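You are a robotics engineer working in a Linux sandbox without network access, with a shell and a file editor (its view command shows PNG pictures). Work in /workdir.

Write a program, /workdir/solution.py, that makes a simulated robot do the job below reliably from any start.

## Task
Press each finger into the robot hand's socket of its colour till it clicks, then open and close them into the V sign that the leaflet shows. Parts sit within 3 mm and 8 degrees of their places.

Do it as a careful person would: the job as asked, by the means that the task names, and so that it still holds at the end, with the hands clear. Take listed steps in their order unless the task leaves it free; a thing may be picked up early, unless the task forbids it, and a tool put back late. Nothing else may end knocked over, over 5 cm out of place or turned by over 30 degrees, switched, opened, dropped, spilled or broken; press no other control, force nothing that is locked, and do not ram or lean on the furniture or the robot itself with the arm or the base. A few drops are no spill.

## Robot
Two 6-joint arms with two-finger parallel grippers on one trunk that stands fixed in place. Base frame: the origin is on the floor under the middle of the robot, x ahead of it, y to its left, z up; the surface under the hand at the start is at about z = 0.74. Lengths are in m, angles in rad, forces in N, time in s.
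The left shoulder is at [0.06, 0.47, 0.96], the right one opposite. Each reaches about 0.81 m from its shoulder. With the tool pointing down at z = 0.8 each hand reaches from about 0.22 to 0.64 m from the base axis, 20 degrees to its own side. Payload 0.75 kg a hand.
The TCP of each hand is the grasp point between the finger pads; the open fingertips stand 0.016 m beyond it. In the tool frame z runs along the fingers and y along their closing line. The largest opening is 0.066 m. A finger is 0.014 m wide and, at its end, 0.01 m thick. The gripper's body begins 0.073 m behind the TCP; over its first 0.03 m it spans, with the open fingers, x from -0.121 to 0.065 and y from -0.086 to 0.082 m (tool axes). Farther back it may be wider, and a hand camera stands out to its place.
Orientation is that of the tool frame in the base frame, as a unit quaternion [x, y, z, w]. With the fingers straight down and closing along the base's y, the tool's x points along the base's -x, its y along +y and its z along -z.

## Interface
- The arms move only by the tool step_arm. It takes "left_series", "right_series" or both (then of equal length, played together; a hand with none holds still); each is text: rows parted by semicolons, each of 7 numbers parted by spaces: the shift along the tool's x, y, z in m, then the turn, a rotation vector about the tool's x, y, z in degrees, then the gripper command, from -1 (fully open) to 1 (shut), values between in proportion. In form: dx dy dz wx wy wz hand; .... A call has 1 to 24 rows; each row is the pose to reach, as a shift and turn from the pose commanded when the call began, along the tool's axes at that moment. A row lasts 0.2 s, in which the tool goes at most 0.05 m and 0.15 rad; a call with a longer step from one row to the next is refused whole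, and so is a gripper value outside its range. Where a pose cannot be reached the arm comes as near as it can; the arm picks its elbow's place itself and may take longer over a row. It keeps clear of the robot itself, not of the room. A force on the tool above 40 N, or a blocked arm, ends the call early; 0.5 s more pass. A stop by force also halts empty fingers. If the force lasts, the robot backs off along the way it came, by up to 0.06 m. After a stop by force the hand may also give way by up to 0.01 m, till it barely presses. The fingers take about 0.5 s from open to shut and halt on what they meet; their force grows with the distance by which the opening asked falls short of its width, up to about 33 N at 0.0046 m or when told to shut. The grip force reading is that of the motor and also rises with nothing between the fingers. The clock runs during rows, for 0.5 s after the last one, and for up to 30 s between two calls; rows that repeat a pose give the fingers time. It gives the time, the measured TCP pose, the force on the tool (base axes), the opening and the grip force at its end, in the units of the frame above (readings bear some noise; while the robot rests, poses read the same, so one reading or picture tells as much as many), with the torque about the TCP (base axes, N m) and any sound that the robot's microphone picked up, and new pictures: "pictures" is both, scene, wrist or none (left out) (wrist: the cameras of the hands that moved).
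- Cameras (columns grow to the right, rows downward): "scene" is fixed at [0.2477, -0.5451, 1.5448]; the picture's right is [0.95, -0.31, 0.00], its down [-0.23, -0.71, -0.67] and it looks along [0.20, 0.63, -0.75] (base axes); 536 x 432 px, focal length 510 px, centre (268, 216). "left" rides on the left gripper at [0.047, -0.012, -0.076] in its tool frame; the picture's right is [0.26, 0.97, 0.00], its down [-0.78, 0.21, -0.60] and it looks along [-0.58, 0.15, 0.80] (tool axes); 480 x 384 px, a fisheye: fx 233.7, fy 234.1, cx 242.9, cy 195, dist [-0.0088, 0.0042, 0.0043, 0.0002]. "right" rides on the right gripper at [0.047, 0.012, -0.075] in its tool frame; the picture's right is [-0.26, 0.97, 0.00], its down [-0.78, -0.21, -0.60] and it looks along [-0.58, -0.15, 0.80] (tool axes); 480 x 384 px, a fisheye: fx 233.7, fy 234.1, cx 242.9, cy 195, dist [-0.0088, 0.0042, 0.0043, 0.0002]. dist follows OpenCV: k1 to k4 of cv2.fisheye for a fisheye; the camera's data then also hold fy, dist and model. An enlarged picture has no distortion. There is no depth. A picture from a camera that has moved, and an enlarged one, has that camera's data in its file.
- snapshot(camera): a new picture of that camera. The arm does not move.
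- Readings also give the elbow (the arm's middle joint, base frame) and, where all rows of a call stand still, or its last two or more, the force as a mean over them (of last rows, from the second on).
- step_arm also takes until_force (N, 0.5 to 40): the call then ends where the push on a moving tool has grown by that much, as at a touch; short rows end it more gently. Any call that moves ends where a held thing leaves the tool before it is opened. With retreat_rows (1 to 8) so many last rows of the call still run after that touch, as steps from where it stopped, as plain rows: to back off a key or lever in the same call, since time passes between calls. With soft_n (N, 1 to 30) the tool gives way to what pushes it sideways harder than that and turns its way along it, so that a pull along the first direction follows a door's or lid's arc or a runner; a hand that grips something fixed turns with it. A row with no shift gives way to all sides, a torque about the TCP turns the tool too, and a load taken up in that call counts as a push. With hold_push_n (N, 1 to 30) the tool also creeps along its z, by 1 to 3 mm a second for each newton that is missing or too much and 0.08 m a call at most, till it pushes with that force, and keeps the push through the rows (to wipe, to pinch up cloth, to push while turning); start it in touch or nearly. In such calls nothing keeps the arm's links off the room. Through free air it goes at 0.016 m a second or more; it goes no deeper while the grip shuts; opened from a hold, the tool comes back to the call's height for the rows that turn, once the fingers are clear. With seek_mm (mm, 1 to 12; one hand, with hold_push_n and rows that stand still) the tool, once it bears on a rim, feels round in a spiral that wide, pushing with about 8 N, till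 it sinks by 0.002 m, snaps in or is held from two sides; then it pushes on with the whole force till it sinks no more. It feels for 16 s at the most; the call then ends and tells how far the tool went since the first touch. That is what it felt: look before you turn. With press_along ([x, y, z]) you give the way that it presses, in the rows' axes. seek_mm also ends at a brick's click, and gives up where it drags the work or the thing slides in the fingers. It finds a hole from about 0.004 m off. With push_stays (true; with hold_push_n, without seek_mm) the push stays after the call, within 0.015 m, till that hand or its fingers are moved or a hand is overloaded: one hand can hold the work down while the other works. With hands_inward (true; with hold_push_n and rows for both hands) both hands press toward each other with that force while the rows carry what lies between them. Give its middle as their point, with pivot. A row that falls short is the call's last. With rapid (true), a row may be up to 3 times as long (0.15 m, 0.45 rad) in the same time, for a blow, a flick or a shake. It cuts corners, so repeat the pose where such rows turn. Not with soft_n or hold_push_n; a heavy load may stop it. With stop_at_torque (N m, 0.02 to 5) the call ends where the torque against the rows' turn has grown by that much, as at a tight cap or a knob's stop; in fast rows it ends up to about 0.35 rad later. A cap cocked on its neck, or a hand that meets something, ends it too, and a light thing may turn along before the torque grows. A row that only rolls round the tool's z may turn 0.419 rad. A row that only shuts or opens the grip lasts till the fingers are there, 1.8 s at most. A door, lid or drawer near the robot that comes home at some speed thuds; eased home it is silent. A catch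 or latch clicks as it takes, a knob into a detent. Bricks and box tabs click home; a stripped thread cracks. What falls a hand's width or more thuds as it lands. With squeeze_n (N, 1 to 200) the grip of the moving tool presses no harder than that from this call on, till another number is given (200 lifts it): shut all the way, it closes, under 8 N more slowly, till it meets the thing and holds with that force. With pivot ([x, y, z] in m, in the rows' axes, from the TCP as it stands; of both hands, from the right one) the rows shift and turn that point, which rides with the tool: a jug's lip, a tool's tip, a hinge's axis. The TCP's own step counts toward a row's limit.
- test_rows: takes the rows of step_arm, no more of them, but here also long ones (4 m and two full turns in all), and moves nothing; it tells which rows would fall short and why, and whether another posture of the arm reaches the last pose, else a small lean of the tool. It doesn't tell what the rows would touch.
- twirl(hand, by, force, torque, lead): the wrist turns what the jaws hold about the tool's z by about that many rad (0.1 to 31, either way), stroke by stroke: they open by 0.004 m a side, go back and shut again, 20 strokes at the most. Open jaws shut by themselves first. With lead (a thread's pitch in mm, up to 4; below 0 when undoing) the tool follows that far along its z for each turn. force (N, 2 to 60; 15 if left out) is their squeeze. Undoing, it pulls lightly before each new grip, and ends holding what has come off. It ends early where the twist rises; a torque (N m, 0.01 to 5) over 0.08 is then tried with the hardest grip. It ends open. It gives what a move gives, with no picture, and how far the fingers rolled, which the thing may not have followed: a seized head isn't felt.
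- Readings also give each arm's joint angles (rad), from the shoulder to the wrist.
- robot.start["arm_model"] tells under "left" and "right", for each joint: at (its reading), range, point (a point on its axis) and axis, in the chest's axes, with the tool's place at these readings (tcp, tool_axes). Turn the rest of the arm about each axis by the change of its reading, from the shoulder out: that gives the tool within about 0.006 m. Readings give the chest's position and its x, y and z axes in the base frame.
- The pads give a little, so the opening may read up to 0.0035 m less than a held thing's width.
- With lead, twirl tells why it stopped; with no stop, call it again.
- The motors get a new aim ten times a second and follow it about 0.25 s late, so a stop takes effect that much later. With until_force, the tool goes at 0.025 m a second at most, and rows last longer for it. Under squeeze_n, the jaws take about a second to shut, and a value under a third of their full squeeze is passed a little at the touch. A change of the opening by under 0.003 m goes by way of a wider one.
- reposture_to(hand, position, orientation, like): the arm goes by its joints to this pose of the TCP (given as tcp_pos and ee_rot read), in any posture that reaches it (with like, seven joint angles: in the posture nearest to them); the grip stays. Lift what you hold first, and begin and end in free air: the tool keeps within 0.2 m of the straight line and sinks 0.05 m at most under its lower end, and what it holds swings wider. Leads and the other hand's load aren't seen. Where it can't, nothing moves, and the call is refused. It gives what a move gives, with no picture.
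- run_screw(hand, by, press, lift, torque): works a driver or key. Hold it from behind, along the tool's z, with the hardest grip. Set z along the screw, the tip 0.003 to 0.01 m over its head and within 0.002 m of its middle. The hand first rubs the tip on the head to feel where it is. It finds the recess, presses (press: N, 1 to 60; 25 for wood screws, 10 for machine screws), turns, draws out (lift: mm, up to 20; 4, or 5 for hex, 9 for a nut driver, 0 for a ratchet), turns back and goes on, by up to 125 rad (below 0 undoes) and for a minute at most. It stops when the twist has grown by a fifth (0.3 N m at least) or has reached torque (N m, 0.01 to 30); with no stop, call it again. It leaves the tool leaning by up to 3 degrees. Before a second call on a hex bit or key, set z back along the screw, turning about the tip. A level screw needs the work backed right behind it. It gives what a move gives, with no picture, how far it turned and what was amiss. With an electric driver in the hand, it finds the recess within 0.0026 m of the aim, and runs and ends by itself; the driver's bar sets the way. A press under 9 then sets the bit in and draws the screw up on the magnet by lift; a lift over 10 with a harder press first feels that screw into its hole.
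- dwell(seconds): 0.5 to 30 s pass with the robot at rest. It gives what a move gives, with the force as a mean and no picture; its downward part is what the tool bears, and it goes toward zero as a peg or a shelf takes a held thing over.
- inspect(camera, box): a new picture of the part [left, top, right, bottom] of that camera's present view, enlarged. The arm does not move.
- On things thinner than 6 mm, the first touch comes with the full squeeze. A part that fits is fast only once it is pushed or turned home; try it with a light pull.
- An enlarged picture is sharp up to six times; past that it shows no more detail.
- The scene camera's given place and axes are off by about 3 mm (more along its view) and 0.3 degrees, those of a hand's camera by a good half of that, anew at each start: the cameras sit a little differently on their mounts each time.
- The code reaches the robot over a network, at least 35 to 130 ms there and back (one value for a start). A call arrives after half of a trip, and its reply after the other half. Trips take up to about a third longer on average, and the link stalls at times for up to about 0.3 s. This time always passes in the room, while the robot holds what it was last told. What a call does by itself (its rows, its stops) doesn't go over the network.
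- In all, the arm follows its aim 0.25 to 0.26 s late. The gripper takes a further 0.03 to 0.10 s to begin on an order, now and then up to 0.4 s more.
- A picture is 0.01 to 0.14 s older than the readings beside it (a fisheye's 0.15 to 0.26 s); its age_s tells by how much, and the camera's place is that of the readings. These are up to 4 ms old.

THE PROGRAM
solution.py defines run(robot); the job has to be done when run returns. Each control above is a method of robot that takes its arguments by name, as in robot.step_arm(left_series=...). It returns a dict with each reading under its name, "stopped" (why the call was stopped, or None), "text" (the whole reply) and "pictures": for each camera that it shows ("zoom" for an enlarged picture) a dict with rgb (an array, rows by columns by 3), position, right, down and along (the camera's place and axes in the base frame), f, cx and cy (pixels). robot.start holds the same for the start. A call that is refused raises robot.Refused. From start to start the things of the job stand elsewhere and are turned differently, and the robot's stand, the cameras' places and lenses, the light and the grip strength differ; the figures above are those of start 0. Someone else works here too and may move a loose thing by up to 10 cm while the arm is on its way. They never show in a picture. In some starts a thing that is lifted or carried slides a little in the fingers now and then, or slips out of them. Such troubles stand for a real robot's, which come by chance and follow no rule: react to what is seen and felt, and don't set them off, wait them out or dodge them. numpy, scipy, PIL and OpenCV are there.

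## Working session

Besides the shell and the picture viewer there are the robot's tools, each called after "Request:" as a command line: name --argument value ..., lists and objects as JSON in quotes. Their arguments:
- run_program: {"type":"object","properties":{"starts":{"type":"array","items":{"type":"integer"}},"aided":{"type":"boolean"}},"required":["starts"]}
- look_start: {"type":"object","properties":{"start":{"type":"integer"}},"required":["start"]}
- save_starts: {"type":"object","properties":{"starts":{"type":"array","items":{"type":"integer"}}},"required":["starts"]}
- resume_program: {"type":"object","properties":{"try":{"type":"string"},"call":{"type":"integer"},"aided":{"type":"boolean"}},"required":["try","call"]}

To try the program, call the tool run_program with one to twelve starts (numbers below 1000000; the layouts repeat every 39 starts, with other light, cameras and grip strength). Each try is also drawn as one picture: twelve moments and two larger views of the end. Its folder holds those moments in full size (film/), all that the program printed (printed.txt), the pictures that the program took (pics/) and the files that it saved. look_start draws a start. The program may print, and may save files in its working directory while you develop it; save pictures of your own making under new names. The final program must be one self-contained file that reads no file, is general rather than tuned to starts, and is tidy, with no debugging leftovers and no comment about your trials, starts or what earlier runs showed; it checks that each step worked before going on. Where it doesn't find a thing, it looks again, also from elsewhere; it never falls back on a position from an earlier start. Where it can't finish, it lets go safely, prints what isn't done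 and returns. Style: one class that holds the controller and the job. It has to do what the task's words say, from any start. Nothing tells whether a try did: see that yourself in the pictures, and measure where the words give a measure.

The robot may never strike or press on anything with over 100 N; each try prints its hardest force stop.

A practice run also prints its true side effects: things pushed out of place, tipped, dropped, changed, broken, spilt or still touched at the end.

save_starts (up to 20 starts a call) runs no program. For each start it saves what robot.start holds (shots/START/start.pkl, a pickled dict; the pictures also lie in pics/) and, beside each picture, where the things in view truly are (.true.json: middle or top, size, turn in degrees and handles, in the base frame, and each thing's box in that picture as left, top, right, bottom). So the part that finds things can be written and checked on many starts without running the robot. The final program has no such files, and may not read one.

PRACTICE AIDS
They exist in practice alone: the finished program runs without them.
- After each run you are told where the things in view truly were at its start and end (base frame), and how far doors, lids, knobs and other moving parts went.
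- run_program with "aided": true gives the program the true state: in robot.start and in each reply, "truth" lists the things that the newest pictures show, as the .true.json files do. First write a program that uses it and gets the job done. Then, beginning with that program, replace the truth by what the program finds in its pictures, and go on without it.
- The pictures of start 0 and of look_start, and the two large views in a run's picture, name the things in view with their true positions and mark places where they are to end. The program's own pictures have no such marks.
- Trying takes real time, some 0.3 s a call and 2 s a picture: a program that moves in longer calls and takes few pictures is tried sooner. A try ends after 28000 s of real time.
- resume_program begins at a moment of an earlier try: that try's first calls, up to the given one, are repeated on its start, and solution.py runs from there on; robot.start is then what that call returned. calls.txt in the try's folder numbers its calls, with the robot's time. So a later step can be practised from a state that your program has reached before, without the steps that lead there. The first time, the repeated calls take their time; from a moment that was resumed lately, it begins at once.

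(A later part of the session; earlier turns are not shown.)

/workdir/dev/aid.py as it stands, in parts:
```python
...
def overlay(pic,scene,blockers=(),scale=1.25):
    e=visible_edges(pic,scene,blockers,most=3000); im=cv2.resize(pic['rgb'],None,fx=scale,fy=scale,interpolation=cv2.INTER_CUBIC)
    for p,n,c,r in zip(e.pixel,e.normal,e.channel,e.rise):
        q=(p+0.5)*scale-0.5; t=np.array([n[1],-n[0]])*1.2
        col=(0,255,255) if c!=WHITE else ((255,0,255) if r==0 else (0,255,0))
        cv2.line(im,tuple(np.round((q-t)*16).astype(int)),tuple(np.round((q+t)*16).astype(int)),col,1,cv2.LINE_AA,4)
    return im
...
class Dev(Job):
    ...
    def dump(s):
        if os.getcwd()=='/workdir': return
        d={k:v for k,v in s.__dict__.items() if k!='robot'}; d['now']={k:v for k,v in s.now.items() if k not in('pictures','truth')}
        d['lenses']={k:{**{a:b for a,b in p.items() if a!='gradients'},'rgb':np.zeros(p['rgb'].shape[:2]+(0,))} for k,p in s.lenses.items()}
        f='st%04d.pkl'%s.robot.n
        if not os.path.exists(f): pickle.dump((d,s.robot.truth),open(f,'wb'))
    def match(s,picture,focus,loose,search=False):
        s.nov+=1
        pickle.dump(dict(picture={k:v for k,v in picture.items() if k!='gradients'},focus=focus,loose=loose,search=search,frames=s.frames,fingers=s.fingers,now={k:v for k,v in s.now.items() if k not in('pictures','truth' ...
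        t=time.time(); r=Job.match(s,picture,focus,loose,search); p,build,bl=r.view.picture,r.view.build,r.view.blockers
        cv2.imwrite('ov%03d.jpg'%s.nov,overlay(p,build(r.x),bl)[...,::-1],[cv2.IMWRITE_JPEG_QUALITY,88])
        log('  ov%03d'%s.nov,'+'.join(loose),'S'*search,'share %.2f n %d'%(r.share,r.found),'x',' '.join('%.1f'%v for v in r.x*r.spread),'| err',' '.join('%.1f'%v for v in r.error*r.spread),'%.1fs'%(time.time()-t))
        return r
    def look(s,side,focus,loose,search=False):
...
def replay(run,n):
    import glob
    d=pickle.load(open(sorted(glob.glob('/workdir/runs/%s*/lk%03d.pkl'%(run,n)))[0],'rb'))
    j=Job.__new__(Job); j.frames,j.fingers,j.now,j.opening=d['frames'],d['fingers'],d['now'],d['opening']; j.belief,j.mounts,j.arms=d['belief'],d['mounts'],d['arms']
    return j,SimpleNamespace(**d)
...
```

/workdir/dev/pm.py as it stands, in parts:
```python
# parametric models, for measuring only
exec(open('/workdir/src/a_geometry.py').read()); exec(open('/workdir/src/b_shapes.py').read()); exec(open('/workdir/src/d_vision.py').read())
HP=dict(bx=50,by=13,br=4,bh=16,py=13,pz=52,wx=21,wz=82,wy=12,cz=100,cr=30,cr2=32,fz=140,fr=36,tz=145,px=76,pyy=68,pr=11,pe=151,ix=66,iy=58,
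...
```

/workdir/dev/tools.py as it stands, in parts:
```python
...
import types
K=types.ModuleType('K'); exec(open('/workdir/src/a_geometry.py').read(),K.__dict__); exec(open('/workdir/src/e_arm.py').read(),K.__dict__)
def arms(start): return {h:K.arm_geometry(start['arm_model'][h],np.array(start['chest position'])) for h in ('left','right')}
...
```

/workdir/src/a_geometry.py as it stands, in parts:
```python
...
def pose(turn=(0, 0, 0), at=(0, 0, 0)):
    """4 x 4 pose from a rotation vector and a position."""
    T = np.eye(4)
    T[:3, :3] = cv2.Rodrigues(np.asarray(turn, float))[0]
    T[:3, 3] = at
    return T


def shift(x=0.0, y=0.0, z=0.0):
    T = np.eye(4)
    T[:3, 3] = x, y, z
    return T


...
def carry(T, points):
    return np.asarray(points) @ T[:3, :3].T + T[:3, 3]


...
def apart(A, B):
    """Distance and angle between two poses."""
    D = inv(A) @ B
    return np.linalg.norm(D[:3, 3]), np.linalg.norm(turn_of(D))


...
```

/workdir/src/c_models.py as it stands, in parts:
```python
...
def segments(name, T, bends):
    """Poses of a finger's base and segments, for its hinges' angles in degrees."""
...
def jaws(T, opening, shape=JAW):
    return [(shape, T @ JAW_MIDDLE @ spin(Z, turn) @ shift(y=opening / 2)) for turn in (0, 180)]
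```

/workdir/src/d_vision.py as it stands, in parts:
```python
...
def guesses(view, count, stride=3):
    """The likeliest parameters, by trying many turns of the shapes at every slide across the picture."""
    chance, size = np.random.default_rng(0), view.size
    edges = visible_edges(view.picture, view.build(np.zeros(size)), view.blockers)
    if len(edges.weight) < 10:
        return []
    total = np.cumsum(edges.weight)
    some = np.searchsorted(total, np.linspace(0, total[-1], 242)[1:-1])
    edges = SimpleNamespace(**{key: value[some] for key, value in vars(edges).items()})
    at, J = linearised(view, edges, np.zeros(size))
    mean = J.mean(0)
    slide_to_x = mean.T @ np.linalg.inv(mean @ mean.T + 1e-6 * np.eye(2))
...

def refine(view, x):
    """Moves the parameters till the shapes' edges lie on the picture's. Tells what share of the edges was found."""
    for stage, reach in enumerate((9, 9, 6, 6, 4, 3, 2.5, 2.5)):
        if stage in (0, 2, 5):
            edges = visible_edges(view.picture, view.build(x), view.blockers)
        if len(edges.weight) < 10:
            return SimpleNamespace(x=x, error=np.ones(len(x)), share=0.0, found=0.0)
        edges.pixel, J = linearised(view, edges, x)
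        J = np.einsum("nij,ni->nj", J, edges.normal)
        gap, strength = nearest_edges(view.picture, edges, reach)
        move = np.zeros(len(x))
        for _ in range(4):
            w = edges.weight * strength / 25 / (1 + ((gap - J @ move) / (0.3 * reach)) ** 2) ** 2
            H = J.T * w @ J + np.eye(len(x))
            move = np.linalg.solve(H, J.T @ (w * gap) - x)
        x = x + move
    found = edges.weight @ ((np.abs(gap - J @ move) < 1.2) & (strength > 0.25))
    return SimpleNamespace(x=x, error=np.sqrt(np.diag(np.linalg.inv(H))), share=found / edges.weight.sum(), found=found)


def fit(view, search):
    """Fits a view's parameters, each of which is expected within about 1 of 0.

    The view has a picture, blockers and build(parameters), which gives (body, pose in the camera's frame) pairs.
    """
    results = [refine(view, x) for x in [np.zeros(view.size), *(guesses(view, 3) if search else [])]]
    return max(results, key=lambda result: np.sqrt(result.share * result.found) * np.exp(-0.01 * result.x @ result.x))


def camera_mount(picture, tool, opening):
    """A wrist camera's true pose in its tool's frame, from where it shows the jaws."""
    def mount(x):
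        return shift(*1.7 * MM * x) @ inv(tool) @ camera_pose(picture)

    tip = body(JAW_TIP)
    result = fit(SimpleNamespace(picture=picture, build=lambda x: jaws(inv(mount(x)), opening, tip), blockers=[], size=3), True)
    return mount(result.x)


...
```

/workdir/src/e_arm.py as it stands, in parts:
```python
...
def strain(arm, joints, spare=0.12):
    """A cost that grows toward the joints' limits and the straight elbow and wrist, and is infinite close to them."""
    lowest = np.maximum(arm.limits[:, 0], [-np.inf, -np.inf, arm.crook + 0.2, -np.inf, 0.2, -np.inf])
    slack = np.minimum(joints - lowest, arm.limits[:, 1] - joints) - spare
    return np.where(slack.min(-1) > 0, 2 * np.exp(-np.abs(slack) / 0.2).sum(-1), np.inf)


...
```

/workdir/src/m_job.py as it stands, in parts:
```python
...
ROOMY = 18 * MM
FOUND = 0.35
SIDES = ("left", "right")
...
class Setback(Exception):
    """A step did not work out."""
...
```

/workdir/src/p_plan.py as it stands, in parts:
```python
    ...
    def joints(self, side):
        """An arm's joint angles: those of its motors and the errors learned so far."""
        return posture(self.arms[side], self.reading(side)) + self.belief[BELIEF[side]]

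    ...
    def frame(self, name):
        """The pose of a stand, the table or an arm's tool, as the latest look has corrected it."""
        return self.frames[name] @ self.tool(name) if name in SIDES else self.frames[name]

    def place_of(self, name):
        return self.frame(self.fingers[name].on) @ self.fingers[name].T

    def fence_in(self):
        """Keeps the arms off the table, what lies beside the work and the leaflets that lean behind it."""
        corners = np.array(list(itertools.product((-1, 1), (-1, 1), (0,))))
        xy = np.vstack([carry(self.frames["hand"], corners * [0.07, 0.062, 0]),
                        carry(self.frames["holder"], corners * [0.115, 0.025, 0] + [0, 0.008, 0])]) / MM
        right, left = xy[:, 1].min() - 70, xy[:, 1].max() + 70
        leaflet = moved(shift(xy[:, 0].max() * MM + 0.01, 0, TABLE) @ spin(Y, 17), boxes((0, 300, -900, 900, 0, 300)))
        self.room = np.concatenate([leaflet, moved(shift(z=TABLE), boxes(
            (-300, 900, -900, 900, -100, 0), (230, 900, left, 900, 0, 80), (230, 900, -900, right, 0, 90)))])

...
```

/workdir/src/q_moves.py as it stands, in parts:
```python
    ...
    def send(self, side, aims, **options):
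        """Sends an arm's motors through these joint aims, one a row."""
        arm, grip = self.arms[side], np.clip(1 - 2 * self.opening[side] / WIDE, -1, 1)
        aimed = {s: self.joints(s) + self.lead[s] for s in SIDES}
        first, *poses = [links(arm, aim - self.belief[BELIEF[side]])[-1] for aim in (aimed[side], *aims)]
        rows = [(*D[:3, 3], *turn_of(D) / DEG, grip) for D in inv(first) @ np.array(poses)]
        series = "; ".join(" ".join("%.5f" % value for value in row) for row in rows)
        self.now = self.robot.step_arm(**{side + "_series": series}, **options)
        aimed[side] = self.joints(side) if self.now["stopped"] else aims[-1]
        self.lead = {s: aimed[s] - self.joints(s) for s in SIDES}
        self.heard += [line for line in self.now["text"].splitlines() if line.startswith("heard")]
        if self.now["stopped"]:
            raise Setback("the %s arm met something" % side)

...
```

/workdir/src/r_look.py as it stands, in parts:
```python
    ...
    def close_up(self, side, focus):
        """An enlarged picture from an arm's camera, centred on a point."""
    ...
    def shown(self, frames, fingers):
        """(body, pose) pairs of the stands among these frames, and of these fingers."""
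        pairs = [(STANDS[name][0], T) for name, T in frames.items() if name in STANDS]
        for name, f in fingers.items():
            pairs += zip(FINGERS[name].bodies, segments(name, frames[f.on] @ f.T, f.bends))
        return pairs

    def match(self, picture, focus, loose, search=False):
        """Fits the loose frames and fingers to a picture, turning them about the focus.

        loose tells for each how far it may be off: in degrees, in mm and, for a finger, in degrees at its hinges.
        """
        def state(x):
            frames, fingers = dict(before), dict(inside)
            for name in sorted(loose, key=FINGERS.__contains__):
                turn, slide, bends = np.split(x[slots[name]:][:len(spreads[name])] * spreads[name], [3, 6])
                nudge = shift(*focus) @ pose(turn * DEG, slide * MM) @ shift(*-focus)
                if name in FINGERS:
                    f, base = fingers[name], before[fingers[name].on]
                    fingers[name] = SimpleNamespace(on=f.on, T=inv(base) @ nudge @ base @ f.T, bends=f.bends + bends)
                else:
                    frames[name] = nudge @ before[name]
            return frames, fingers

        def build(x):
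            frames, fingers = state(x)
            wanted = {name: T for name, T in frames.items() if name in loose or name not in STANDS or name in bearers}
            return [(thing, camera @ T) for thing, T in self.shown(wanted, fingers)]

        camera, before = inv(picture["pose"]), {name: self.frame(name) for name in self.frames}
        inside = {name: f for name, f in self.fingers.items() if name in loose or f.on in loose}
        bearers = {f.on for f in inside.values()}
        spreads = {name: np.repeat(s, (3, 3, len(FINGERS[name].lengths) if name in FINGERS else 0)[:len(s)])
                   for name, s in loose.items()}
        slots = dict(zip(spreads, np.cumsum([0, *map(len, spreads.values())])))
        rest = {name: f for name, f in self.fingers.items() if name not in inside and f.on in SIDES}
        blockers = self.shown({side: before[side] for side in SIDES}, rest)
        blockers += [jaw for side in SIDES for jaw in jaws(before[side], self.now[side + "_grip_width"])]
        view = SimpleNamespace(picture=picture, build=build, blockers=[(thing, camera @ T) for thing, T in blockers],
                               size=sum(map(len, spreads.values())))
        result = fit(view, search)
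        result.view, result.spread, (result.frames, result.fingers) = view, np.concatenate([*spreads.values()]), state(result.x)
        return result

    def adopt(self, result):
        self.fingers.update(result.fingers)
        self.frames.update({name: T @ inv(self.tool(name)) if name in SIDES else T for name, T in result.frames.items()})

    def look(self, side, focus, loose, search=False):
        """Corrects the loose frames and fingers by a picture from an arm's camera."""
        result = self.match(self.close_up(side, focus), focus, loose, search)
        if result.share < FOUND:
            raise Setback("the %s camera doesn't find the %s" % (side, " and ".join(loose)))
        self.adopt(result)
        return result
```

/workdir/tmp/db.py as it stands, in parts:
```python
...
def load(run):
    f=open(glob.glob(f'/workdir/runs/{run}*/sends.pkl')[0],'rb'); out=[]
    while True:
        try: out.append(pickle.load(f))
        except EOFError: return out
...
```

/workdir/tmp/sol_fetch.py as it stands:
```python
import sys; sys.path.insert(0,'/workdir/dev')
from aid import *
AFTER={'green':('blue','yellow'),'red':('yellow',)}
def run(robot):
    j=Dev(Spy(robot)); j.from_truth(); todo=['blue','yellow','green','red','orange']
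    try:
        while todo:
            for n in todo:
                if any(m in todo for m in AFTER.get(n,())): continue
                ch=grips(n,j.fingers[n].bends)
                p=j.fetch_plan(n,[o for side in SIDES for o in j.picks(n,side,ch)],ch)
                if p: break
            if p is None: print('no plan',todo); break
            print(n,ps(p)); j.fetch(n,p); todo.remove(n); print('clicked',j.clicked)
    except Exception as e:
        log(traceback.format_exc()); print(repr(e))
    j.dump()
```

```bash
cd /workdir && cp tmp/sol_fetch.py solution.py && python3 - <<'E'
p='src/p_plan.py'; s=open(p).read()
s=s.replace('''"""Keeps the arms off the table, what lies beside the work and the leaflets that lean behind it."""''','''"""Keeps the arms off the robot's base, the table, what lies beside the work and the leaflets behind it."""''')
s=s.replace("(-300, 900, -900, 900, -100, 0), (230, 900, left","(0, 900, -900, 900, -100, 0), (-300, 180, -900, 900, 0, 88),\n            (230, 900, left")
open(p,'w').write(s)
p='src/e_arm.py'; s=open(p).read()
s=s.replace('''    lowest = np.maximum(arm.limits[:, 0], [-np.inf, -np.inf, arm.crook + 0.2, -np.inf, 0.2, -np.inf])
    slack = np.minimum(joints - lowest, arm.limits[:, 1] - joints) - spare
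''','''    lowest = np.maximum(arm.limits[:, 0], [-np.inf, -np.inf, arm.crook + 0.2, -np.inf, 0.2, -np.inf])
    highest = np.minimum(arm.limits[:, 1], [np.inf, np.inf, 2.75, np.inf, np.inf, np.inf])
    slack = np.minimum(joints - lowest, highest - joints) - spare
''').replace("the joints' limits and the straight elbow and wrist","the joints' limits, straight joints and the folded elbow")
open(p,'w').write(s)
p='src/r_look.py'; s=open(p).read()
s=s.replace('''        loose tells for each how far it may be off: in degrees, in mm and, for a finger, in degrees at its hinges.
''','''        loose tells for each how far it may be off: in degrees, in mm and, for a finger, in degrees at its hinges.
        For a finger these may differ from axis to axis of what bears it.
''')
s=s.replace('''                nudge = shift(*focus) @ pose(turn * DEG, slide * MM) @ shift(*-focus)
                if name in FINGERS:
                    f, base = fingers[name], before[fingers[name].on]
                    fingers[name] = SimpleNamespace(on=f.on, T=inv(base) @ nudge @ base @ f.T, bends=f.bends + bends)
                else:
                    frames[name] = nudge @ before[name]
''','''                f = fingers.get(name)
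                pivot = carry(inv(before[f.on]), focus) if f else focus
                nudge = pose(turn * DEG, pivot + slide * MM) @ shift(*-pivot)
                if f:
                    fingers[name] = SimpleNamespace(on=f.on, T=nudge @ f.T, bends=f.bends + bends)
                else:
                    frames[name] = nudge @ before[name]
''')
s=s.replace('''        spreads = {name: np.repeat(s, (3, 3, len(FINGERS[name].lengths) if name in FINGERS else 0)[:len(s)])
                   for name, s in loose.items()}
''','''        spreads = {name: np.concatenate([np.ones(3) * turn, np.ones(3) * slide, *(bend * np.ones_like(inside[name].bends) for bend in rest)])
                   for name, (turn, slide, *rest) in loose.items()}
''')
s=s.replace("        rest = {name: f for name, f in self.fingers.items() if name not in inside and f.on in SIDES}\n        blockers = self.shown({side: before[side] for side in SIDES}, rest)","        held = {name: f for name, f in self.fingers.items() if name not in inside and f.on in SIDES}\n        blockers = self.shown({side: before[side] for side in SIDES}, held)")
open(p,'w').write(s)
E
cat > tmp/bench_make.py <<'E'
import sys,glob,os; sys.path.insert(0,'/workdir/dev')
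from aid import *
cases=pickle.load(open('tmp/cases.pkl','rb')) if os.path.exists('tmp/cases.pkl') else []
for run in sys.argv[1:]:
  for f in sorted(glob.glob(f'runs/{run}/lk*.pkl')):
    n=int(f[-7:-4]); j,d=replay(run+'/../'+run,n) if 0 else (None,SimpleNamespace(**pickle.load(open(f,'rb'))))
    if not d.search: continue
    j=Job.__new__(Job); j.frames,j.fingers,j.now,j.opening,j.belief,j.mounts,j.arms=d.frames,d.fingers,d.now,d.opening,d.belief,d.mounts,d.arms
    name=next(iter(d.loose)); kind='hold' if name in FINGERS else 'pass' if name in SIDES else name
    loose={name:((2,8,2),(5,1,5),4)} if kind=='hold' else {name:(4,10)}
    best=0
    for it in range(4):
        r=j.match(d.picture,d.focus,loose,it<2); j.adopt(r)
    print(run,n,kind,'%.2f %d'%(r.share,r.found),flush=True)
    if r.share>0.6: cases.append((f,kind,name,j.frames,j.fingers,r.share,r.found))
pickle.dump(cases,open('tmp/cases.pkl','wb'))
E
export OMP_NUM_THREADS=1 OPENBLAS_NUM_THREADS=1; rm -f tmp/cases.pkl; timeout 550 python3 tmp/bench_make.py 018_start20 019_start1 019_start2 019_start3 019_start20 | awk '{printf "%s:%s:%s:%s:%s  ", substr($1,10),$2,$3,$4,$5} NR%6==0 {print ""}'
```

```text
20:1:holder:0.90:1954  20:7:hold:0.86:563  20:8:hand:0.83:1504  20:16:holder:0.92:889  20:23:hold:0.86:557  20:24:hand:0.86:1277  
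20:32:holder:0.88:1714  20:38:hold:0.93:371  20:39:hold:0.71:285  20:40:pass:0.80:646  20:49:hold:0.82:1287  20:50:hand:0.68:1084  
1:1:holder:0.85:1978  1:7:hold:0.82:898  1:8:hand:0.91:1396  1:21:holder:0.80:1306  1:27:hold:0.76:616  1:28:hand:0.87:2046  
1:38:holder:0.91:1462  1:44:hold:0.70:517  1:45:hand:0.85:1329  1:62:holder:0.92:1383  1:72:hold:0.79:465  1:73:hold:0.90:608  
1:74:pass:0.92:757  1:82:hold:0.87:804  1:83:hold:0.82:722  1:84:pass:0.85:700  1:92:hold:0.76:1055  1:93:hand:0.77:933  
1:105:holder:0.96:828  1:111:hold:0.86:493  1:112:hand:0.65:427  2:1:holder:0.90:1901  2:7:hold:0.77:501  2:8:hold:0.75:482  
2:9:pass:0.79:415  2:16:hold:0.53:308  2:17:hand:0.94:501  3:1:holder:0.86:1429  3:9:hold:0.76:527  3:10:hand:0.87:1681  
3:19:holder:0.88:924  3:25:hold:0.79:557  3:26:hand:0.82:1720  3:37:holder:0.90:1540  3:43:hold:1.00:267  3:44:hold:0.88:211  
3:45:pass:0.70:553  3:52:hold:0.80:1100  3:53:hand:0.80:1068  3:63:holder:0.85:1643  3:69:hold:0.88:668  3:70:hold:0.71:494  
3:71:pass:0.74:686  3:77:hold:0.74:811  3:78:hand:0.76:686  3:88:holder:0.97:1674  3:96:hold:0.89:898  3:97:hand:0.63:1721  
20:1:holder:0.90:1990  20:7:hold:0.87:558  20:8:hand:0.87:1502  20:25:holder:0.87:1148  20:31:hold:0.78:577  20:32:hand:0.85:1956  
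20:44:holder:0.88:1751  20:50:hold:0.93:377  20:51:hold:0.71:285  20:52:pass:0.82:669  20:58:hold:0.83:1282  20:59:hand:0.64:990  
20:69:holder:0.83:1571  20:75:hold:0.87:652  20:76:hold:0.85:594  20:77:pass:0.85:821  20:85:hold:0.71:641  20:86:hold:0.82:739  
20:87:pass:0.82:486  20:93:hold:0.73:1076  20:94:hand:0.70:1392  20:110:holder:0.94:943  
```

```bash
cd /workdir && cat > tmp/bench.py <<'E'
import sys,glob,os,copy,collections; sys.path.insert(0,'/workdir/dev')
from aid import *
import aid
from multiprocessing import Pool
cases=pickle.load(open('tmp/cases.pkl','rb'))
def one(a):
    i,seed=a; f,kind,name,frames,fingers,share,found=cases[i]; d=SimpleNamespace(**pickle.load(open(f,'rb'))); rng=np.random.default_rng(1000*i+seed)
    j=Job.__new__(Job); j.frames,j.fingers,j.now,j.opening,j.belief,j.mounts,j.arms=dict(frames),copy.deepcopy(fingers),d.now,d.opening,d.belief,d.mounts,d.arms
    get=lambda: segments(name,j.place_of(name),j.fingers[name].bends)[0] if kind=='hold' else j.frame(name)
    T0=get()
    if kind=='hold':
        g=j.fingers[name]; g.T=pose(rng.normal(0,(1,8,1))*DEG,rng.normal(0,(4,0.5,4))*MM)@g.T; g.bends=g.bends+rng.normal(0,2,len(g.bends)); loose={name:((1.5,8,1.5),(4,0.8,4),3)}
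    else:
        j.frames[name]=shift(*d.focus)@pose(rng.normal(0,3,3)*DEG,rng.normal(0,8,3)*MM)@shift(*-d.focus)@j.frames[name]; loose={name:(3,8)}
    t=time.time(); r=j.match(d.picture,d.focus,loose,True); j.adopt(r); t=time.time()-t
    p=carry(inv(T0),d.focus); T=get()
    return i,kind,np.linalg.norm(carry(T,p)-d.focus)*1000,apart(T,T0)[1]/DEG,r.share/share,t,r.share
if __name__=='__main__':
    kinds=sys.argv[1].split(','); N=int(sys.argv[2])
    with Pool(2) as P: R=P.map(one,[(i,s) for i,c in enumerate(cases) if c[1] in kinds for s in range(N*(3 if c[1]=='pass' else 1))],chunksize=2)
    for k in kinds:
        A=np.array([r[2:] for r in R if r[1]==k]); bad=[r for r in R if r[1]==k and (r[4]<0.88)]
        print(k,len(A),'lost',len(bad),'pos50/90/max',np.percentile(A[:,0],[50,90,100]).round(1),'ang',np.percentile(A[:,1],[50,90,100]).round(1),'t %.2f'%A[:,3].mean(),' '.join('%d(%.0fmm %.0fd %.2f)'%(r[0],r[2],r[3],r[6]) for r in bad[:14]))
E
export OMP_NUM_THREADS=1 OPENBLAS_NUM_THREADS=1; time timeout 550 python3 tmp/bench.py hand,holder,pass,hold 4
```

```text
hand 72 lost 4 pos50/90/max [ 0.2  1.7 12.8] ang [0.1 0.7 5.8] t 1.10 29(1mm 2d 0.58) 32(13mm 6d 0.39) 37(13mm 2d 0.75) 79(0mm 1d 0.59)
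holder 76 lost 0 pos50/90/max [0.1 0.7 2. ] ang [0.1 0.5 1.8] t 0.89 
pass 108 lost 49 pos50/90/max [ 0.9  4.4 14.9] ang [1.6 6.  7.5] t 0.68 9(9mm 4d 0.16) 9(1mm 1d 0.64) 9(1mm 1d 0.66) 9(1mm 1d 0.67) 9(1mm 4d 0.68) 9(1mm 1d 0.66) 9(1mm 1d 0.65) 9(1mm 1d 0.66) 24(1mm 6d 0.73) 24(8mm 7d 0.74) 27(15mm 7d 0.21) 27(0mm 0d 0.69) 27(0mm 1d 0.73) 27(0mm 1d 0.75)
hold 140 lost 12 pos50/90/max [ 1.   3.3 12.8] ang [ 1.6  5.  15.5] t 0.67 7(5mm 11d 0.78) 8(2mm 4d 0.55) 8(13mm 3d 0.44) 19(3mm 3d 0.60) 22(4mm 2d 0.68) 34(4mm 2d 0.67) 46(2mm 4d 0.63) 46(5mm 7d 0.70) 52(4mm 16d 0.34) 54(2mm 5d 0.53) 67(1mm 3d 0.61) 76(5mm 6d 0.59)
real	2m39.424s
user	5m3.523s
sys	0m8.994s
```

```bash
cd /workdir && python3 - <<'E'
p='src/d_vision.py'; s=open(p).read()
s=s.replace('''            w = edges.weight * strength / 25 / (1 + ((gap - J @ move) / (0.3 * reach)) ** 2) ** 2
            H = J.T * w @ J + np.eye(len(x))
            move = np.linalg.solve(H, J.T @ (w * gap) - x)
''','''            w = edges.weight * strength / SC / (1 + ((gap - J @ move) / (0.3 * reach)) ** 2) ** 2
            H = J.T * w @ J + np.eye(len(x))
            move = np.linalg.solve(H, J.T @ (w * gap) - (stage >= ST) * x / (1 + x ** 2 / NU))
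''')
s=s.replace("def refine(view, x):","import os\nSC,ST,NU,NG=[float(v) for v in os.environ.get('V','25,0,1e9,3').split(',')]\ndef refine(view, x):").replace("guesses(view, 3)","guesses(view, int(NG))")
open(p,'w').write(s)
E
export OMP_NUM_THREADS=1 OPENBLAS_NUM_THREADS=1; for v in 25,5,4,3 8,5,4,3 8,0,4,3 3,5,4,3; do echo $v; V=$v timeout 550 python3 tmp/bench.py pass,hold 3 | cut -c1-260; done
```

```text
25,5,4,3
pass 81 lost 28 pos50/90/max [ 0.6  2.7 10.9] ang [1.2 4.3 7.4] t 0.81 9(6mm 7d 0.34) 9(1mm 1d 0.65) 9(1mm 1d 0.65) 9(1mm 1d 0.66) 9(1mm 4d 0.69) 9(1mm 1d 0.67) 27(11mm 6d 0.19) 27(0mm 0d 0.69) 36(3mm 2d 0.68) 47(0mm 1d 0.61) 53(2mm 2d 0.65) 53(0mm 0d 0.61) 53
hold 105 lost 8 pos50/90/max [0.8 2.6 5.6] ang [ 1.2  4.  17.4] t 0.85 8(1mm 3d 0.60) 42(6mm 2d 0.67) 45(5mm 17d 0.85) 46(1mm 2d 0.58) 46(3mm 1d 0.66) 46(5mm 7d 0.71) 54(1mm 5d 0.52) 76(3mm 3d 0.72)
8,5,4,3
pass 81 lost 20 pos50/90/max [0.3 1.1 4.6] ang [0.5 1.6 7.7] t 0.65 9(5mm 8d 0.36) 9(0mm 1d 0.64) 9(0mm 0d 0.66) 9(0mm 0d 0.69) 9(0mm 1d 0.67) 27(1mm 6d 0.50) 27(0mm 0d 0.69) 53(0mm 0d 0.61) 53(1mm 1d 0.60) 53(1mm 2d 0.64) 53(4mm 7d 0.58) 68(0mm 1d 0.68) 68(0m
hold 105 lost 2 pos50/90/max [0.5 2.5 6. ] ang [ 0.7  4.3 12.8] t 0.66 46(1mm 1d 0.70) 54(5mm 6d 0.59)
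8,0,4,3
pass 81 lost 20 pos50/90/max [ 0.3  1.4 10.9] ang [0.5 1.5 7.7] t 0.59 9(5mm 8d 0.36) 9(0mm 1d 0.64) 9(0mm 0d 0.67) 9(0mm 0d 0.68) 9(0mm 1d 0.67) 27(11mm 6d 0.16) 27(0mm 0d 0.69) 53(0mm 0d 0.61) 53(0mm 1d 0.60) 53(1mm 2d 0.64) 53(4mm 7d 0.58) 68(0mm 1d 0.67) 6
hold 105 lost 3 pos50/90/max [0.6 2.3 5.8] ang [ 0.7  4.4 10.7] t 0.58 8(2mm 4d 0.60) 8(4mm 8d 0.59) 54(1mm 3d 0.59)
3,5,4,3
pass 81 lost 20 pos50/90/max [0.1 1.1 7.1] ang [0.3 1.4 8. ] t 0.58 9(4mm 8d 0.37) 9(0mm 0d 0.64) 9(0mm 0d 0.68) 9(1mm 0d 0.69) 9(0mm 0d 0.67) 27(7mm 7d 0.52) 27(0mm 0d 0.69) 53(0mm 0d 0.61) 53(0mm 0d 0.61) 53(0mm 0d 0.65) 53(4mm 7d 0.59) 68(0mm 0d 0.68) 68(0m
hold 105 lost 2 pos50/90/max [0.5 2.8 6.3] ang [ 0.5  4.9 10.2] t 0.57 46(0mm 4d 0.49) 54(3mm 10d 0.50)
```

```bash
cd /workdir && python3 - <<'E'
p='src/d_vision.py'; s=open(p).read()
s=s.replace("import os\nSC,ST,NU,NG=[float(v) for v in os.environ.get('V','25,0,1e9,3').split(',')]\n","").replace("guesses(view, int(NG))","guesses(view, 4)")
s=s.replace("strength / SC /","strength / 8 /").replace("(stage >= ST) * x / (1 + x ** 2 / NU)","(stage >= 5) * x / (1 + x ** 2 / 4)")
s=s.replace("view.build(np.zeros(size)), view.blockers)","view.build(np.zeros(size)), view.blockers(np.zeros(size)))").replace("view.build(x), view.blockers)","view.build(x), view.blockers(x))")
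s=s.replace('''    The view has a picture, blockers and build(parameters), which gives (body, pose in the camera's frame) pairs.
''','''    The view has a picture, build(parameters) and blockers(parameters), which give (body, pose in the camera's
    frame) pairs: of what is to be matched, and of what may hide it.
''')
s=s.replace("blockers=[], size=3)","blockers=lambda x: [], size=3)")
s=s.replace('''            return SimpleNamespace(x=x, error=np.ones(len(x)), share=0.0, found=0.0)''','''            return SimpleNamespace(x=x, error=np.ones(len(x)), share=0.0, found=0.0, score=0.0)''')
s=s.replace('''    return SimpleNamespace(x=x, error=np.sqrt(np.diag(np.linalg.inv(H))), share=found / edges.weight.sum(), found=found)
''','''    share = found / edges.weight.sum()
    return SimpleNamespace(x=x, error=np.sqrt(np.diag(np.linalg.inv(H))), share=share, found=found,
                           score=np.sqrt(share * found) * np.exp(-0.01 * x @ x))
''')
s=s.replace("key=lambda result: np.sqrt(result.share * result.found) * np.exp(-0.01 * result.x @ result.x))","key=lambda result: result.score)")
open(p,'w').write(s)
p='src/r_look.py'; s=open(p).read()
a=s.index("        camera, before = inv(picture"); b=s.index("        result = fit(view")
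s=s[:a]+'''        def blockers(x):
            frames = state(x)[0]
            things = [jaw for side in SIDES for jaw in jaws(frames[side], self.now[side + "_grip_width"])]
            return [(thing, camera @ T) for thing, T in things + self.shown({side: frames[side] for side in SIDES}, held)]

        camera, before = inv(picture["pose"]), {name: self.frame(name) for name in self.frames}
        inside = {name: f for name, f in self.fingers.items() if name in loose or f.on in loose}
        held = {name: f for name, f in self.fingers.items() if name not in inside and f.on in SIDES}
        bearers = {f.on for f in inside.values()}
        spreads = {name: np.concatenate([np.ones(3) * turn, np.ones(3) * slide, *(np.full(len(inside[name].bends), b) for b in bend)])
                   for name, (turn, slide, *bend) in loose.items()}
        slots = dict(zip(spreads, np.cumsum([0, *map(len, spreads.values())])))
        view = SimpleNamespace(picture=picture, build=build, blockers=blockers, size=sum(map(len, spreads.values())))
'''+s[b:]
a=s.index("    def look(self")
s=s[:a]+'''    def look(self, side, focus, loose, search=False):
        """Corrects the loose frames and fingers by a picture from an arm's camera; searches wider if they match poorly."""
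        picture = self.close_up(side, focus)
        result = self.match(picture, focus, loose, search)
        if result.share < CLEAR:
            wider = self.match(picture, focus, {name: [2.5 * np.array(s) for s in spread] for name, spread in loose.items()}, True)
            result = wider if wider.score > 1.08 * result.score else result
        if result.share < FOUND:
            raise Setback("the %s camera doesn't find the %s" % (side, " and ".join(loose)))
        self.adopt(result)
        return result
'''
open(p,'w').write(s)
p='src/m_job.py'; s=open(p).read()
s=s.replace("FOUND = 0.35","FOUND, CLEAR = 0.45, 0.7\nSLIPPED, GRIPPED = ((1.5, 6, 1.5), (3, 1, 3), 3), ((0.7, 1.5, 0.7), (0.8, 0.5, 0.8), 1.5)")
open(p,'w').write(s)
p='src/q_moves.py'; s=open(p).read()
s=s.replace('''        aimed[side] = self.joints(side) if self.now["stopped"] else aims[-1]
''','''        short = self.now["stopped"] or "out of reach" in self.now["text"]
        aimed[side] = self.joints(side) if short else aims[-1]
''').replace('''        if self.now["stopped"]:
            raise Setback("the %s arm met something" % side)''','''        if short:
            raise Setback("the %s arm %s" % (side, "met something" if self.now["stopped"] else "fell short"))''')
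open(p,'w').write(s)
p='dev/aid.py'; s=open(p).read()
s=s.replace("overlay(p,build(r.x),bl)","overlay(p,build(r.x),bl(r.x))")
open(p,'w').write(s)
E
export OMP_NUM_THREADS=1 OPENBLAS_NUM_THREADS=1; timeout 550 python3 tmp/bench.py pass,hold,hand,holder 3 | cut -c1-300
```

```text
pass 81 lost 2 pos50/90/max [ 0.2  0.6 34. ] ang [0.4 1.2 6.9] t 0.75 9(6mm 7d 0.44) 27(34mm 7d 0.40)
hold 105 lost 2 pos50/90/max [0.5 2.5 6.1] ang [ 0.7  4.3 12.8] t 0.72 46(1mm 1d 0.70) 54(5mm 6d 0.59)
hand 54 lost 3 pos50/90/max [0.1 0.8 8.7] ang [0.  0.2 5.6] t 1.16 29(1mm 2d 0.57) 32(5mm 2d 0.53) 32(9mm 6d 0.46)
holder 57 lost 0 pos50/90/max [0.  0.1 0.4] ang [0.  0.1 0.2] t 0.89 
```

```bash
cd /workdir && for s in 1 3 20; do awk '/^> press/{p=1; printf "\n%s: ", $3} /^> release/{p=0} p&&/^  #.*rows/{match($0,/F \[[^]]*\]/); f=substr($0,RSTART+2,RLENGTH-2); printf " F%s%s", f, ($0~/snap/?" SNAP":"")} p&&/seat/{match($0,/seat \(\[[^]]*\]/); printf " %s", substr($0,RSTART+6,RLENGTH-6)}' runs/019_start$s/trace.txt; echo; grep -c snap runs/019_start$s/trace.txt; done
```

```text
blue:  F[-3.4, -7.8, 2.4] [-0.   0.2  2.4] F[0.3, 3.2, 3.5] [-0.3  0.3  2.4] F[-1.9, -2.5, 4.3] [-0.4  0.2  2.3] F[-2.2, -2.4, 5.5] [-0.5  0.5  2.3] F[-3.3, 0.6, 9.8] SNAP [-0.   0.3  1.2]
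yellow:  F[-0.1, 5.4, 2.7] [ 0.1 -0.1  2.2] F[-0.7, 5.0, 7.0] SNAP [-0.2 -1.2  0.8]
green:  F[-0.1, 0.6, 2.5] [ 0.3 -0.1  4. ] F[-0.3, -0.2, 2.2] [0.2 0.1 3.6] F[0.7, 3.6, 5.0] [0.2 0.3 3.3] F[-4.9, -6.7, 6.2] SNAP [ 0.3 -0.4  2.3]
red:  F[4.5, 6.3, 5.4] [ 0.2 -0.2  2.3] F[1.4, 1.7, 6.1] [0.1 0.1 2. ] F[1.3, 2.5, 11.4] SNAP [0.1 0.2 1.2]
orange:  F[0.5, 0.7, 4.1] [ 0.6 -0.1  2.7] F[-6.1, -3.9, 7.3] SNAP [0.3 0.  1.9]
5

blue:  F[1.4, -6.9, 11.0] SNAP [-0.5 -0.1  1.5]
yellow:  F[1.8, 1.5, 1.6] [ 0.7 -0.7  4.1] F[1.6, 0.8, 3.6] [ 0.8 -0.7  2.2] F[-5.6, -12.5, 7.5] SNAP [ 0.8 -0.2  1.9]
green:  F[-0.6, 7.8, 6.8] SNAP [0.6 1.1 2. ]
red:  F[-2.9, 2.8, 2.6] [0.8 0.2 2.3] F[-3.7, 7.0, 5.0] SNAP [0.8 0.7 1.1]
orange:  F[0.9, -1.2, 6.3] [0.2 1.  1.6] F[1.0, -0.7, 11.1] SNAP [0.4 0.8 0.2]
5

blue:  F[1.4, 0.5, 3.2] [0.3 0.3 2.9] F[-0.4, -1.3, 4.8] [0.3 0.6 2.1] F[-1.1, -2.6, 9.1] SNAP [0.  0.2 0.2]
yellow:  F[0.9, 0.5, 5.2] [ 0.4 -0.1  2.8] F[-1.5, -4.5, 8.4] SNAP [ 0.2 -1.2  0.6]
green:  F[-4.7, 3.9, 5.9] [0.2 0.4 1.7] F[-4.6, 3.2, 6.5] SNAP [0.3 0.3 0.9]
red:  F[11.4, 11.2, 1.1] [-0.1  0.2  3.2] F[10.4, 12.4, 1.5] [-0.1  0.3  2.5] F[7.3, 6.9, 0.0] [0.2 0.3 2.9] F[9.5, 9.0, 4.2] [0.3 0.6 2.3] F[8.7, 9.1, 6.0] [0.3 0.6 2.1] F[7.3, 5.2, 4.5] SNAP [-0.1  0.1  1.4]
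4
```

```bash
cd /workdir && cat tmp/t9.py; echo ------; cat tmp/t7.py; echo -----; cat dev/layouts.py; python3 dev/layouts.py | cut -c1-130
```

```text
import sys; sys.path.insert(0,'/workdir/dev')
from off import *
A=np.array
def ss(j,r):
    if not r: return 'NONE'
    o=r[0]; T=inv(j.frames['hand'])@o.poses[5]; z=-T[:3,2]
    return '%.1f %s t%d@%d%s %s'%(o.total,o.side[0].upper(),tilt(T),np.degrees(np.arctan2(z[1],z[0])),{SHUT:'s',OPEN:'',WIDE:'w'}[o.opening],','.join('%d'%x for x in o.family.goal))
for s in eval(sys.argv[1]):
    j=world(s); out=[]; t=time.time()
    for n in FINGERS: j.fingers[n].on='hand'; j.fingers[n].T=FINGERS[n].socket
    def do(n,b0,goals,kind,part,shorts=(10,)):
        b0=A(b0,float); j.fingers[n].bends=b0
        r=j.stroke_plan(n,[pinches(n,b0,A(g,float),part) if kind=='pinch' else pushes(n,b0,A(g,float),part,sh) for g in goals for sh in shorts])
        out.append(ss(j,r)); j.fingers[n].bends=r[0].family.goal if r else A(goals[0],float); return j.fingers[n].bends
    b=do('yellow',(85,85),[(45,85)],'pinch',1)
    b=do('yellow',b,[(45,10),(60,10)],'pinch',2)
    do('yellow',b,[(0,0)],'push',2,(10,20))
    b=do('green',(0,0),[(45,0)],'push',2)
    b=do('green',b,[(30,86),(40,86),(50,86)],'pinch',2)
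    do('green',b,[(86,86)],'push',1,(3,))
    do('orange',(0,),[(86,)],'push',1,(12,22,32))
    print('%2d'%s,' | '.join('%-21s'%o for o in out),'%.0fs'%(time.time()-t),flush=True)
------
import sys; sys.path.insert(0,'/workdir/dev')
from off import *
def ps(p):
    if p is None: return 'NONE'
    out=gs(p.start); n=p.next
    while n is not None: out+='>'+gs(n); n=getattr(n,'next',None)
    return '%.1f %s'%(p.total,out)
for s in eval(sys.argv[1]):
    j=world(s); out=[]; t=time.time()
    for done in (['blue','yellow','green'],['red']):
        for n in done: j.fingers[n].on='hand'; j.fingers[n].T=FINGERS[n].socket
        n='orange'; ch=grips(n,j.fingers[n].bends)
        out.append(ps(j.fetch_plan(n,[o for side in SIDES for o in j.picks(n,side,ch)],ch)))
    print('%2d'%s,' | '.join('%-40s'%o for o in out),'%.0fs'%(time.time()-t),flush=True)
-----
import json,glob,numpy as np
def layout(s):
    th={}
    for f in glob.glob(f'/workdir/shots/{s}/pics/*.true.json'):
        for t in json.load(open(f))['things']: th[t['name']]=t
    return th
if __name__=='__main__':
  for s in range(39):
    th=layout(s); H=th.get('printed robot hand')
    if H is None: print(s,'no hand'); continue
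    out=[]
    for y in (0.47,-0.47):
        v=np.array([0.06,y])-H['centre'][:2]; az=(np.degrees(np.arctan2(v[1],v[0]))-H['yaw']+180)%360-180
        out.append('%.3f az %4d'%(np.linalg.norm(v),az))
    T=th.get('printed thumb')
    print('%2d'%s,H['centre'][:2],'yaw %4d'%H['yaw'],'| L',out[0],'| R',out[1],'| rack',T and (T['centre'][:2],T['yaw']))
 0 [0.438, 0.141] yaw   -3 | L 0.501 az  141 | R 0.718 az -118 | rack ([0.475, -0.169], -56.0)
 1 [0.484, 0.108] yaw  -66 | L 0.558 az -154 | R 0.717 az  -60 | rack ([0.537, -0.15], -84.0)
 2 [0.438, 0.132] yaw  101 | L 0.507 az   37 | R 0.711 az  136 | rack ([0.503, -0.203], -51.0)
 3 [0.354, 0.136] yaw  -18 | L 0.445 az  149 | R 0.674 az  -97 | rack ([0.456, -0.167], -125.0)
 4 [0.308, -0.009] yaw   90 | L 0.539 az   27 | R 0.523 az  151 | rack ([0.476, -0.199], -104.0)
 5 [0.413, 0.133] yaw   56 | L 0.488 az   80 | R 0.699 az -176 | rack ([0.435, -0.176], -98.0)
 6 [0.344, 0.102] yaw  111 | L 0.465 az   16 | R 0.639 az  132 | rack ([0.356, -0.215], -96.0)
 7 [0.39, 0.074] yaw -147 | L 0.515 az  -83 | R 0.636 az   25 | rack ([0.368, -0.192], -86.0)
 8 [0.37, 0.096] yaw  -31 | L 0.486 az  160 | R 0.645 az  -87 | rack ([0.314, -0.193], -82.0)
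 9 [0.469, 0.207] yaw  -54 | L 0.486 az -158 | R 0.791 az  -67 | rack ([0.442, -0.091], -57.0)
10 [0.366, 0.049] yaw   97 | L 0.520 az   29 | R 0.602 az  142 | rack ([0.318, -0.2], -81.0)
11 [0.305, 0.201] yaw   83 | L 0.364 az   49 | R 0.714 az  166 | rack ([0.425, -0.077], -86.0)
12 [0.463, 0.143] yaw -166 | L 0.519 az  -53 | R 0.734 az   42 | rack ([0.378, -0.068], -117.0)
13 [0.495, 0.115] yaw   18 | L 0.561 az  122 | R 0.729 az -144 | rack ([0.395, -0.112], -94.0)
14 [0.456, 0.012] yaw  -35 | L 0.605 az  165 | R 0.624 az  -94 | rack ([0.403, -0.256], -119.0)
15 [0.562, 0.018] yaw   80 | L 0.676 az   58 | R 0.700 az  144 | rack ([0.332, -0.184], -90.0)
16 [0.473, 0.181] yaw  103 | L 0.504 az   42 | R 0.771 az  134 | rack ([0.351, -0.081], -87.0)
17 [0.516, 0.181] yaw    8 | L 0.540 az  139 | R 0.795 az -133 | rack ([0.543, -0.165], -67.0)
18 [0.354, -0.066] yaw   90 | L 0.611 az   28 | R 0.500 az  143 | rack ([0.474, -0.164], -99.0)
19 [0.482, 0.134] yaw  129 | L 0.539 az   12 | R 0.737 az  106 | rack ([0.393, -0.104], -92.0)
20 [0.4, 0.079] yaw  -19 | L 0.518 az  150 | R 0.646 az -102 | rack ([0.343, -0.179], -66.0)
21 [0.436, 0.13] yaw  -96 | L 0.507 az -126 | R 0.708 az  -26 | rack ([0.467, -0.104], -77.0)
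22 [0.338, 0.065] yaw  -27 | L 0.491 az  151 | R 0.603 az  -90 | rack ([0.394, -0.189], -119.0)
23 [0.437, 0.122] yaw -172 | L 0.513 az  -50 | R 0.702 az   49 | rack ([0.344, -0.125], -84.0)
24 [0.359, 0.1] yaw   84 | L 0.476 az   44 | R 0.644 az  158 | rack ([0.385, -0.114], -114.0)
25 [0.347, 0.121] yaw  169 | L 0.452 az  -39 | R 0.657 az   75 | rack ([0.423, -0.154], -98.0)
26 [0.363, 0.129] yaw   10 | L 0.456 az  121 | R 0.671 az -126 | rack ([0.441, -0.166], -97.0)
27 [0.391, 0.064] yaw -145 | L 0.524 az  -85 | R 0.628 az   23 | rack ([0.504, -0.204], -89.0)
28 [0.367, 0.071] yaw  -32 | L 0.503 az  159 | R 0.622 az  -87 | rack ([0.51, -0.261], -61.0)
29 [0.434, 0.047] yaw  -17 | L 0.565 az  148 | R 0.638 az -108 | rack ([0.384, -0.212], -104.0)
30 [0.418, 0.193] yaw   26 | L 0.453 az  116 | R 0.753 az -144 | rack ([0.432, -0.165], -63.0)
31 [0.446, 0.124] yaw  154 | L 0.518 az  -15 | R 0.708 az   82 | rack ([0.487, -0.135], -103.0)
32 [0.424, 0.028] yaw   37 | L 0.573 az   92 | R 0.617 az -163 | rack ([0.329, -0.266], -87.0)
33 [0.439, 0.223] yaw  151 | L 0.452 az   -4 | R 0.790 az   90 | rack ([0.451, -0.094], -112.0)
34 [0.426, 0.18] yaw -109 | L 0.467 az -109 | R 0.746 az  -10 | rack ([0.4, -0.17], -114.0)
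35 [0.399, 0.103] yaw -115 | L 0.500 az -112 | R 0.666 az   -5 | rack ([0.446, -0.149], -78.0)
36 [0.373, 0.103] yaw  174 | L 0.482 az  -43 | R 0.653 az   67 | rack ([0.535, -0.151], -72.0)
37 [0.511, 0.199] yaw -108 | L 0.526 az -103 | R 0.807 az  -15 | rack ([0.426, -0.087], -114.0)
38 [0.568, -0.089] yaw   89 | L 0.755 az   43 | R 0.635 az  127 | rack ([0.347, -0.15], -80.0)
```

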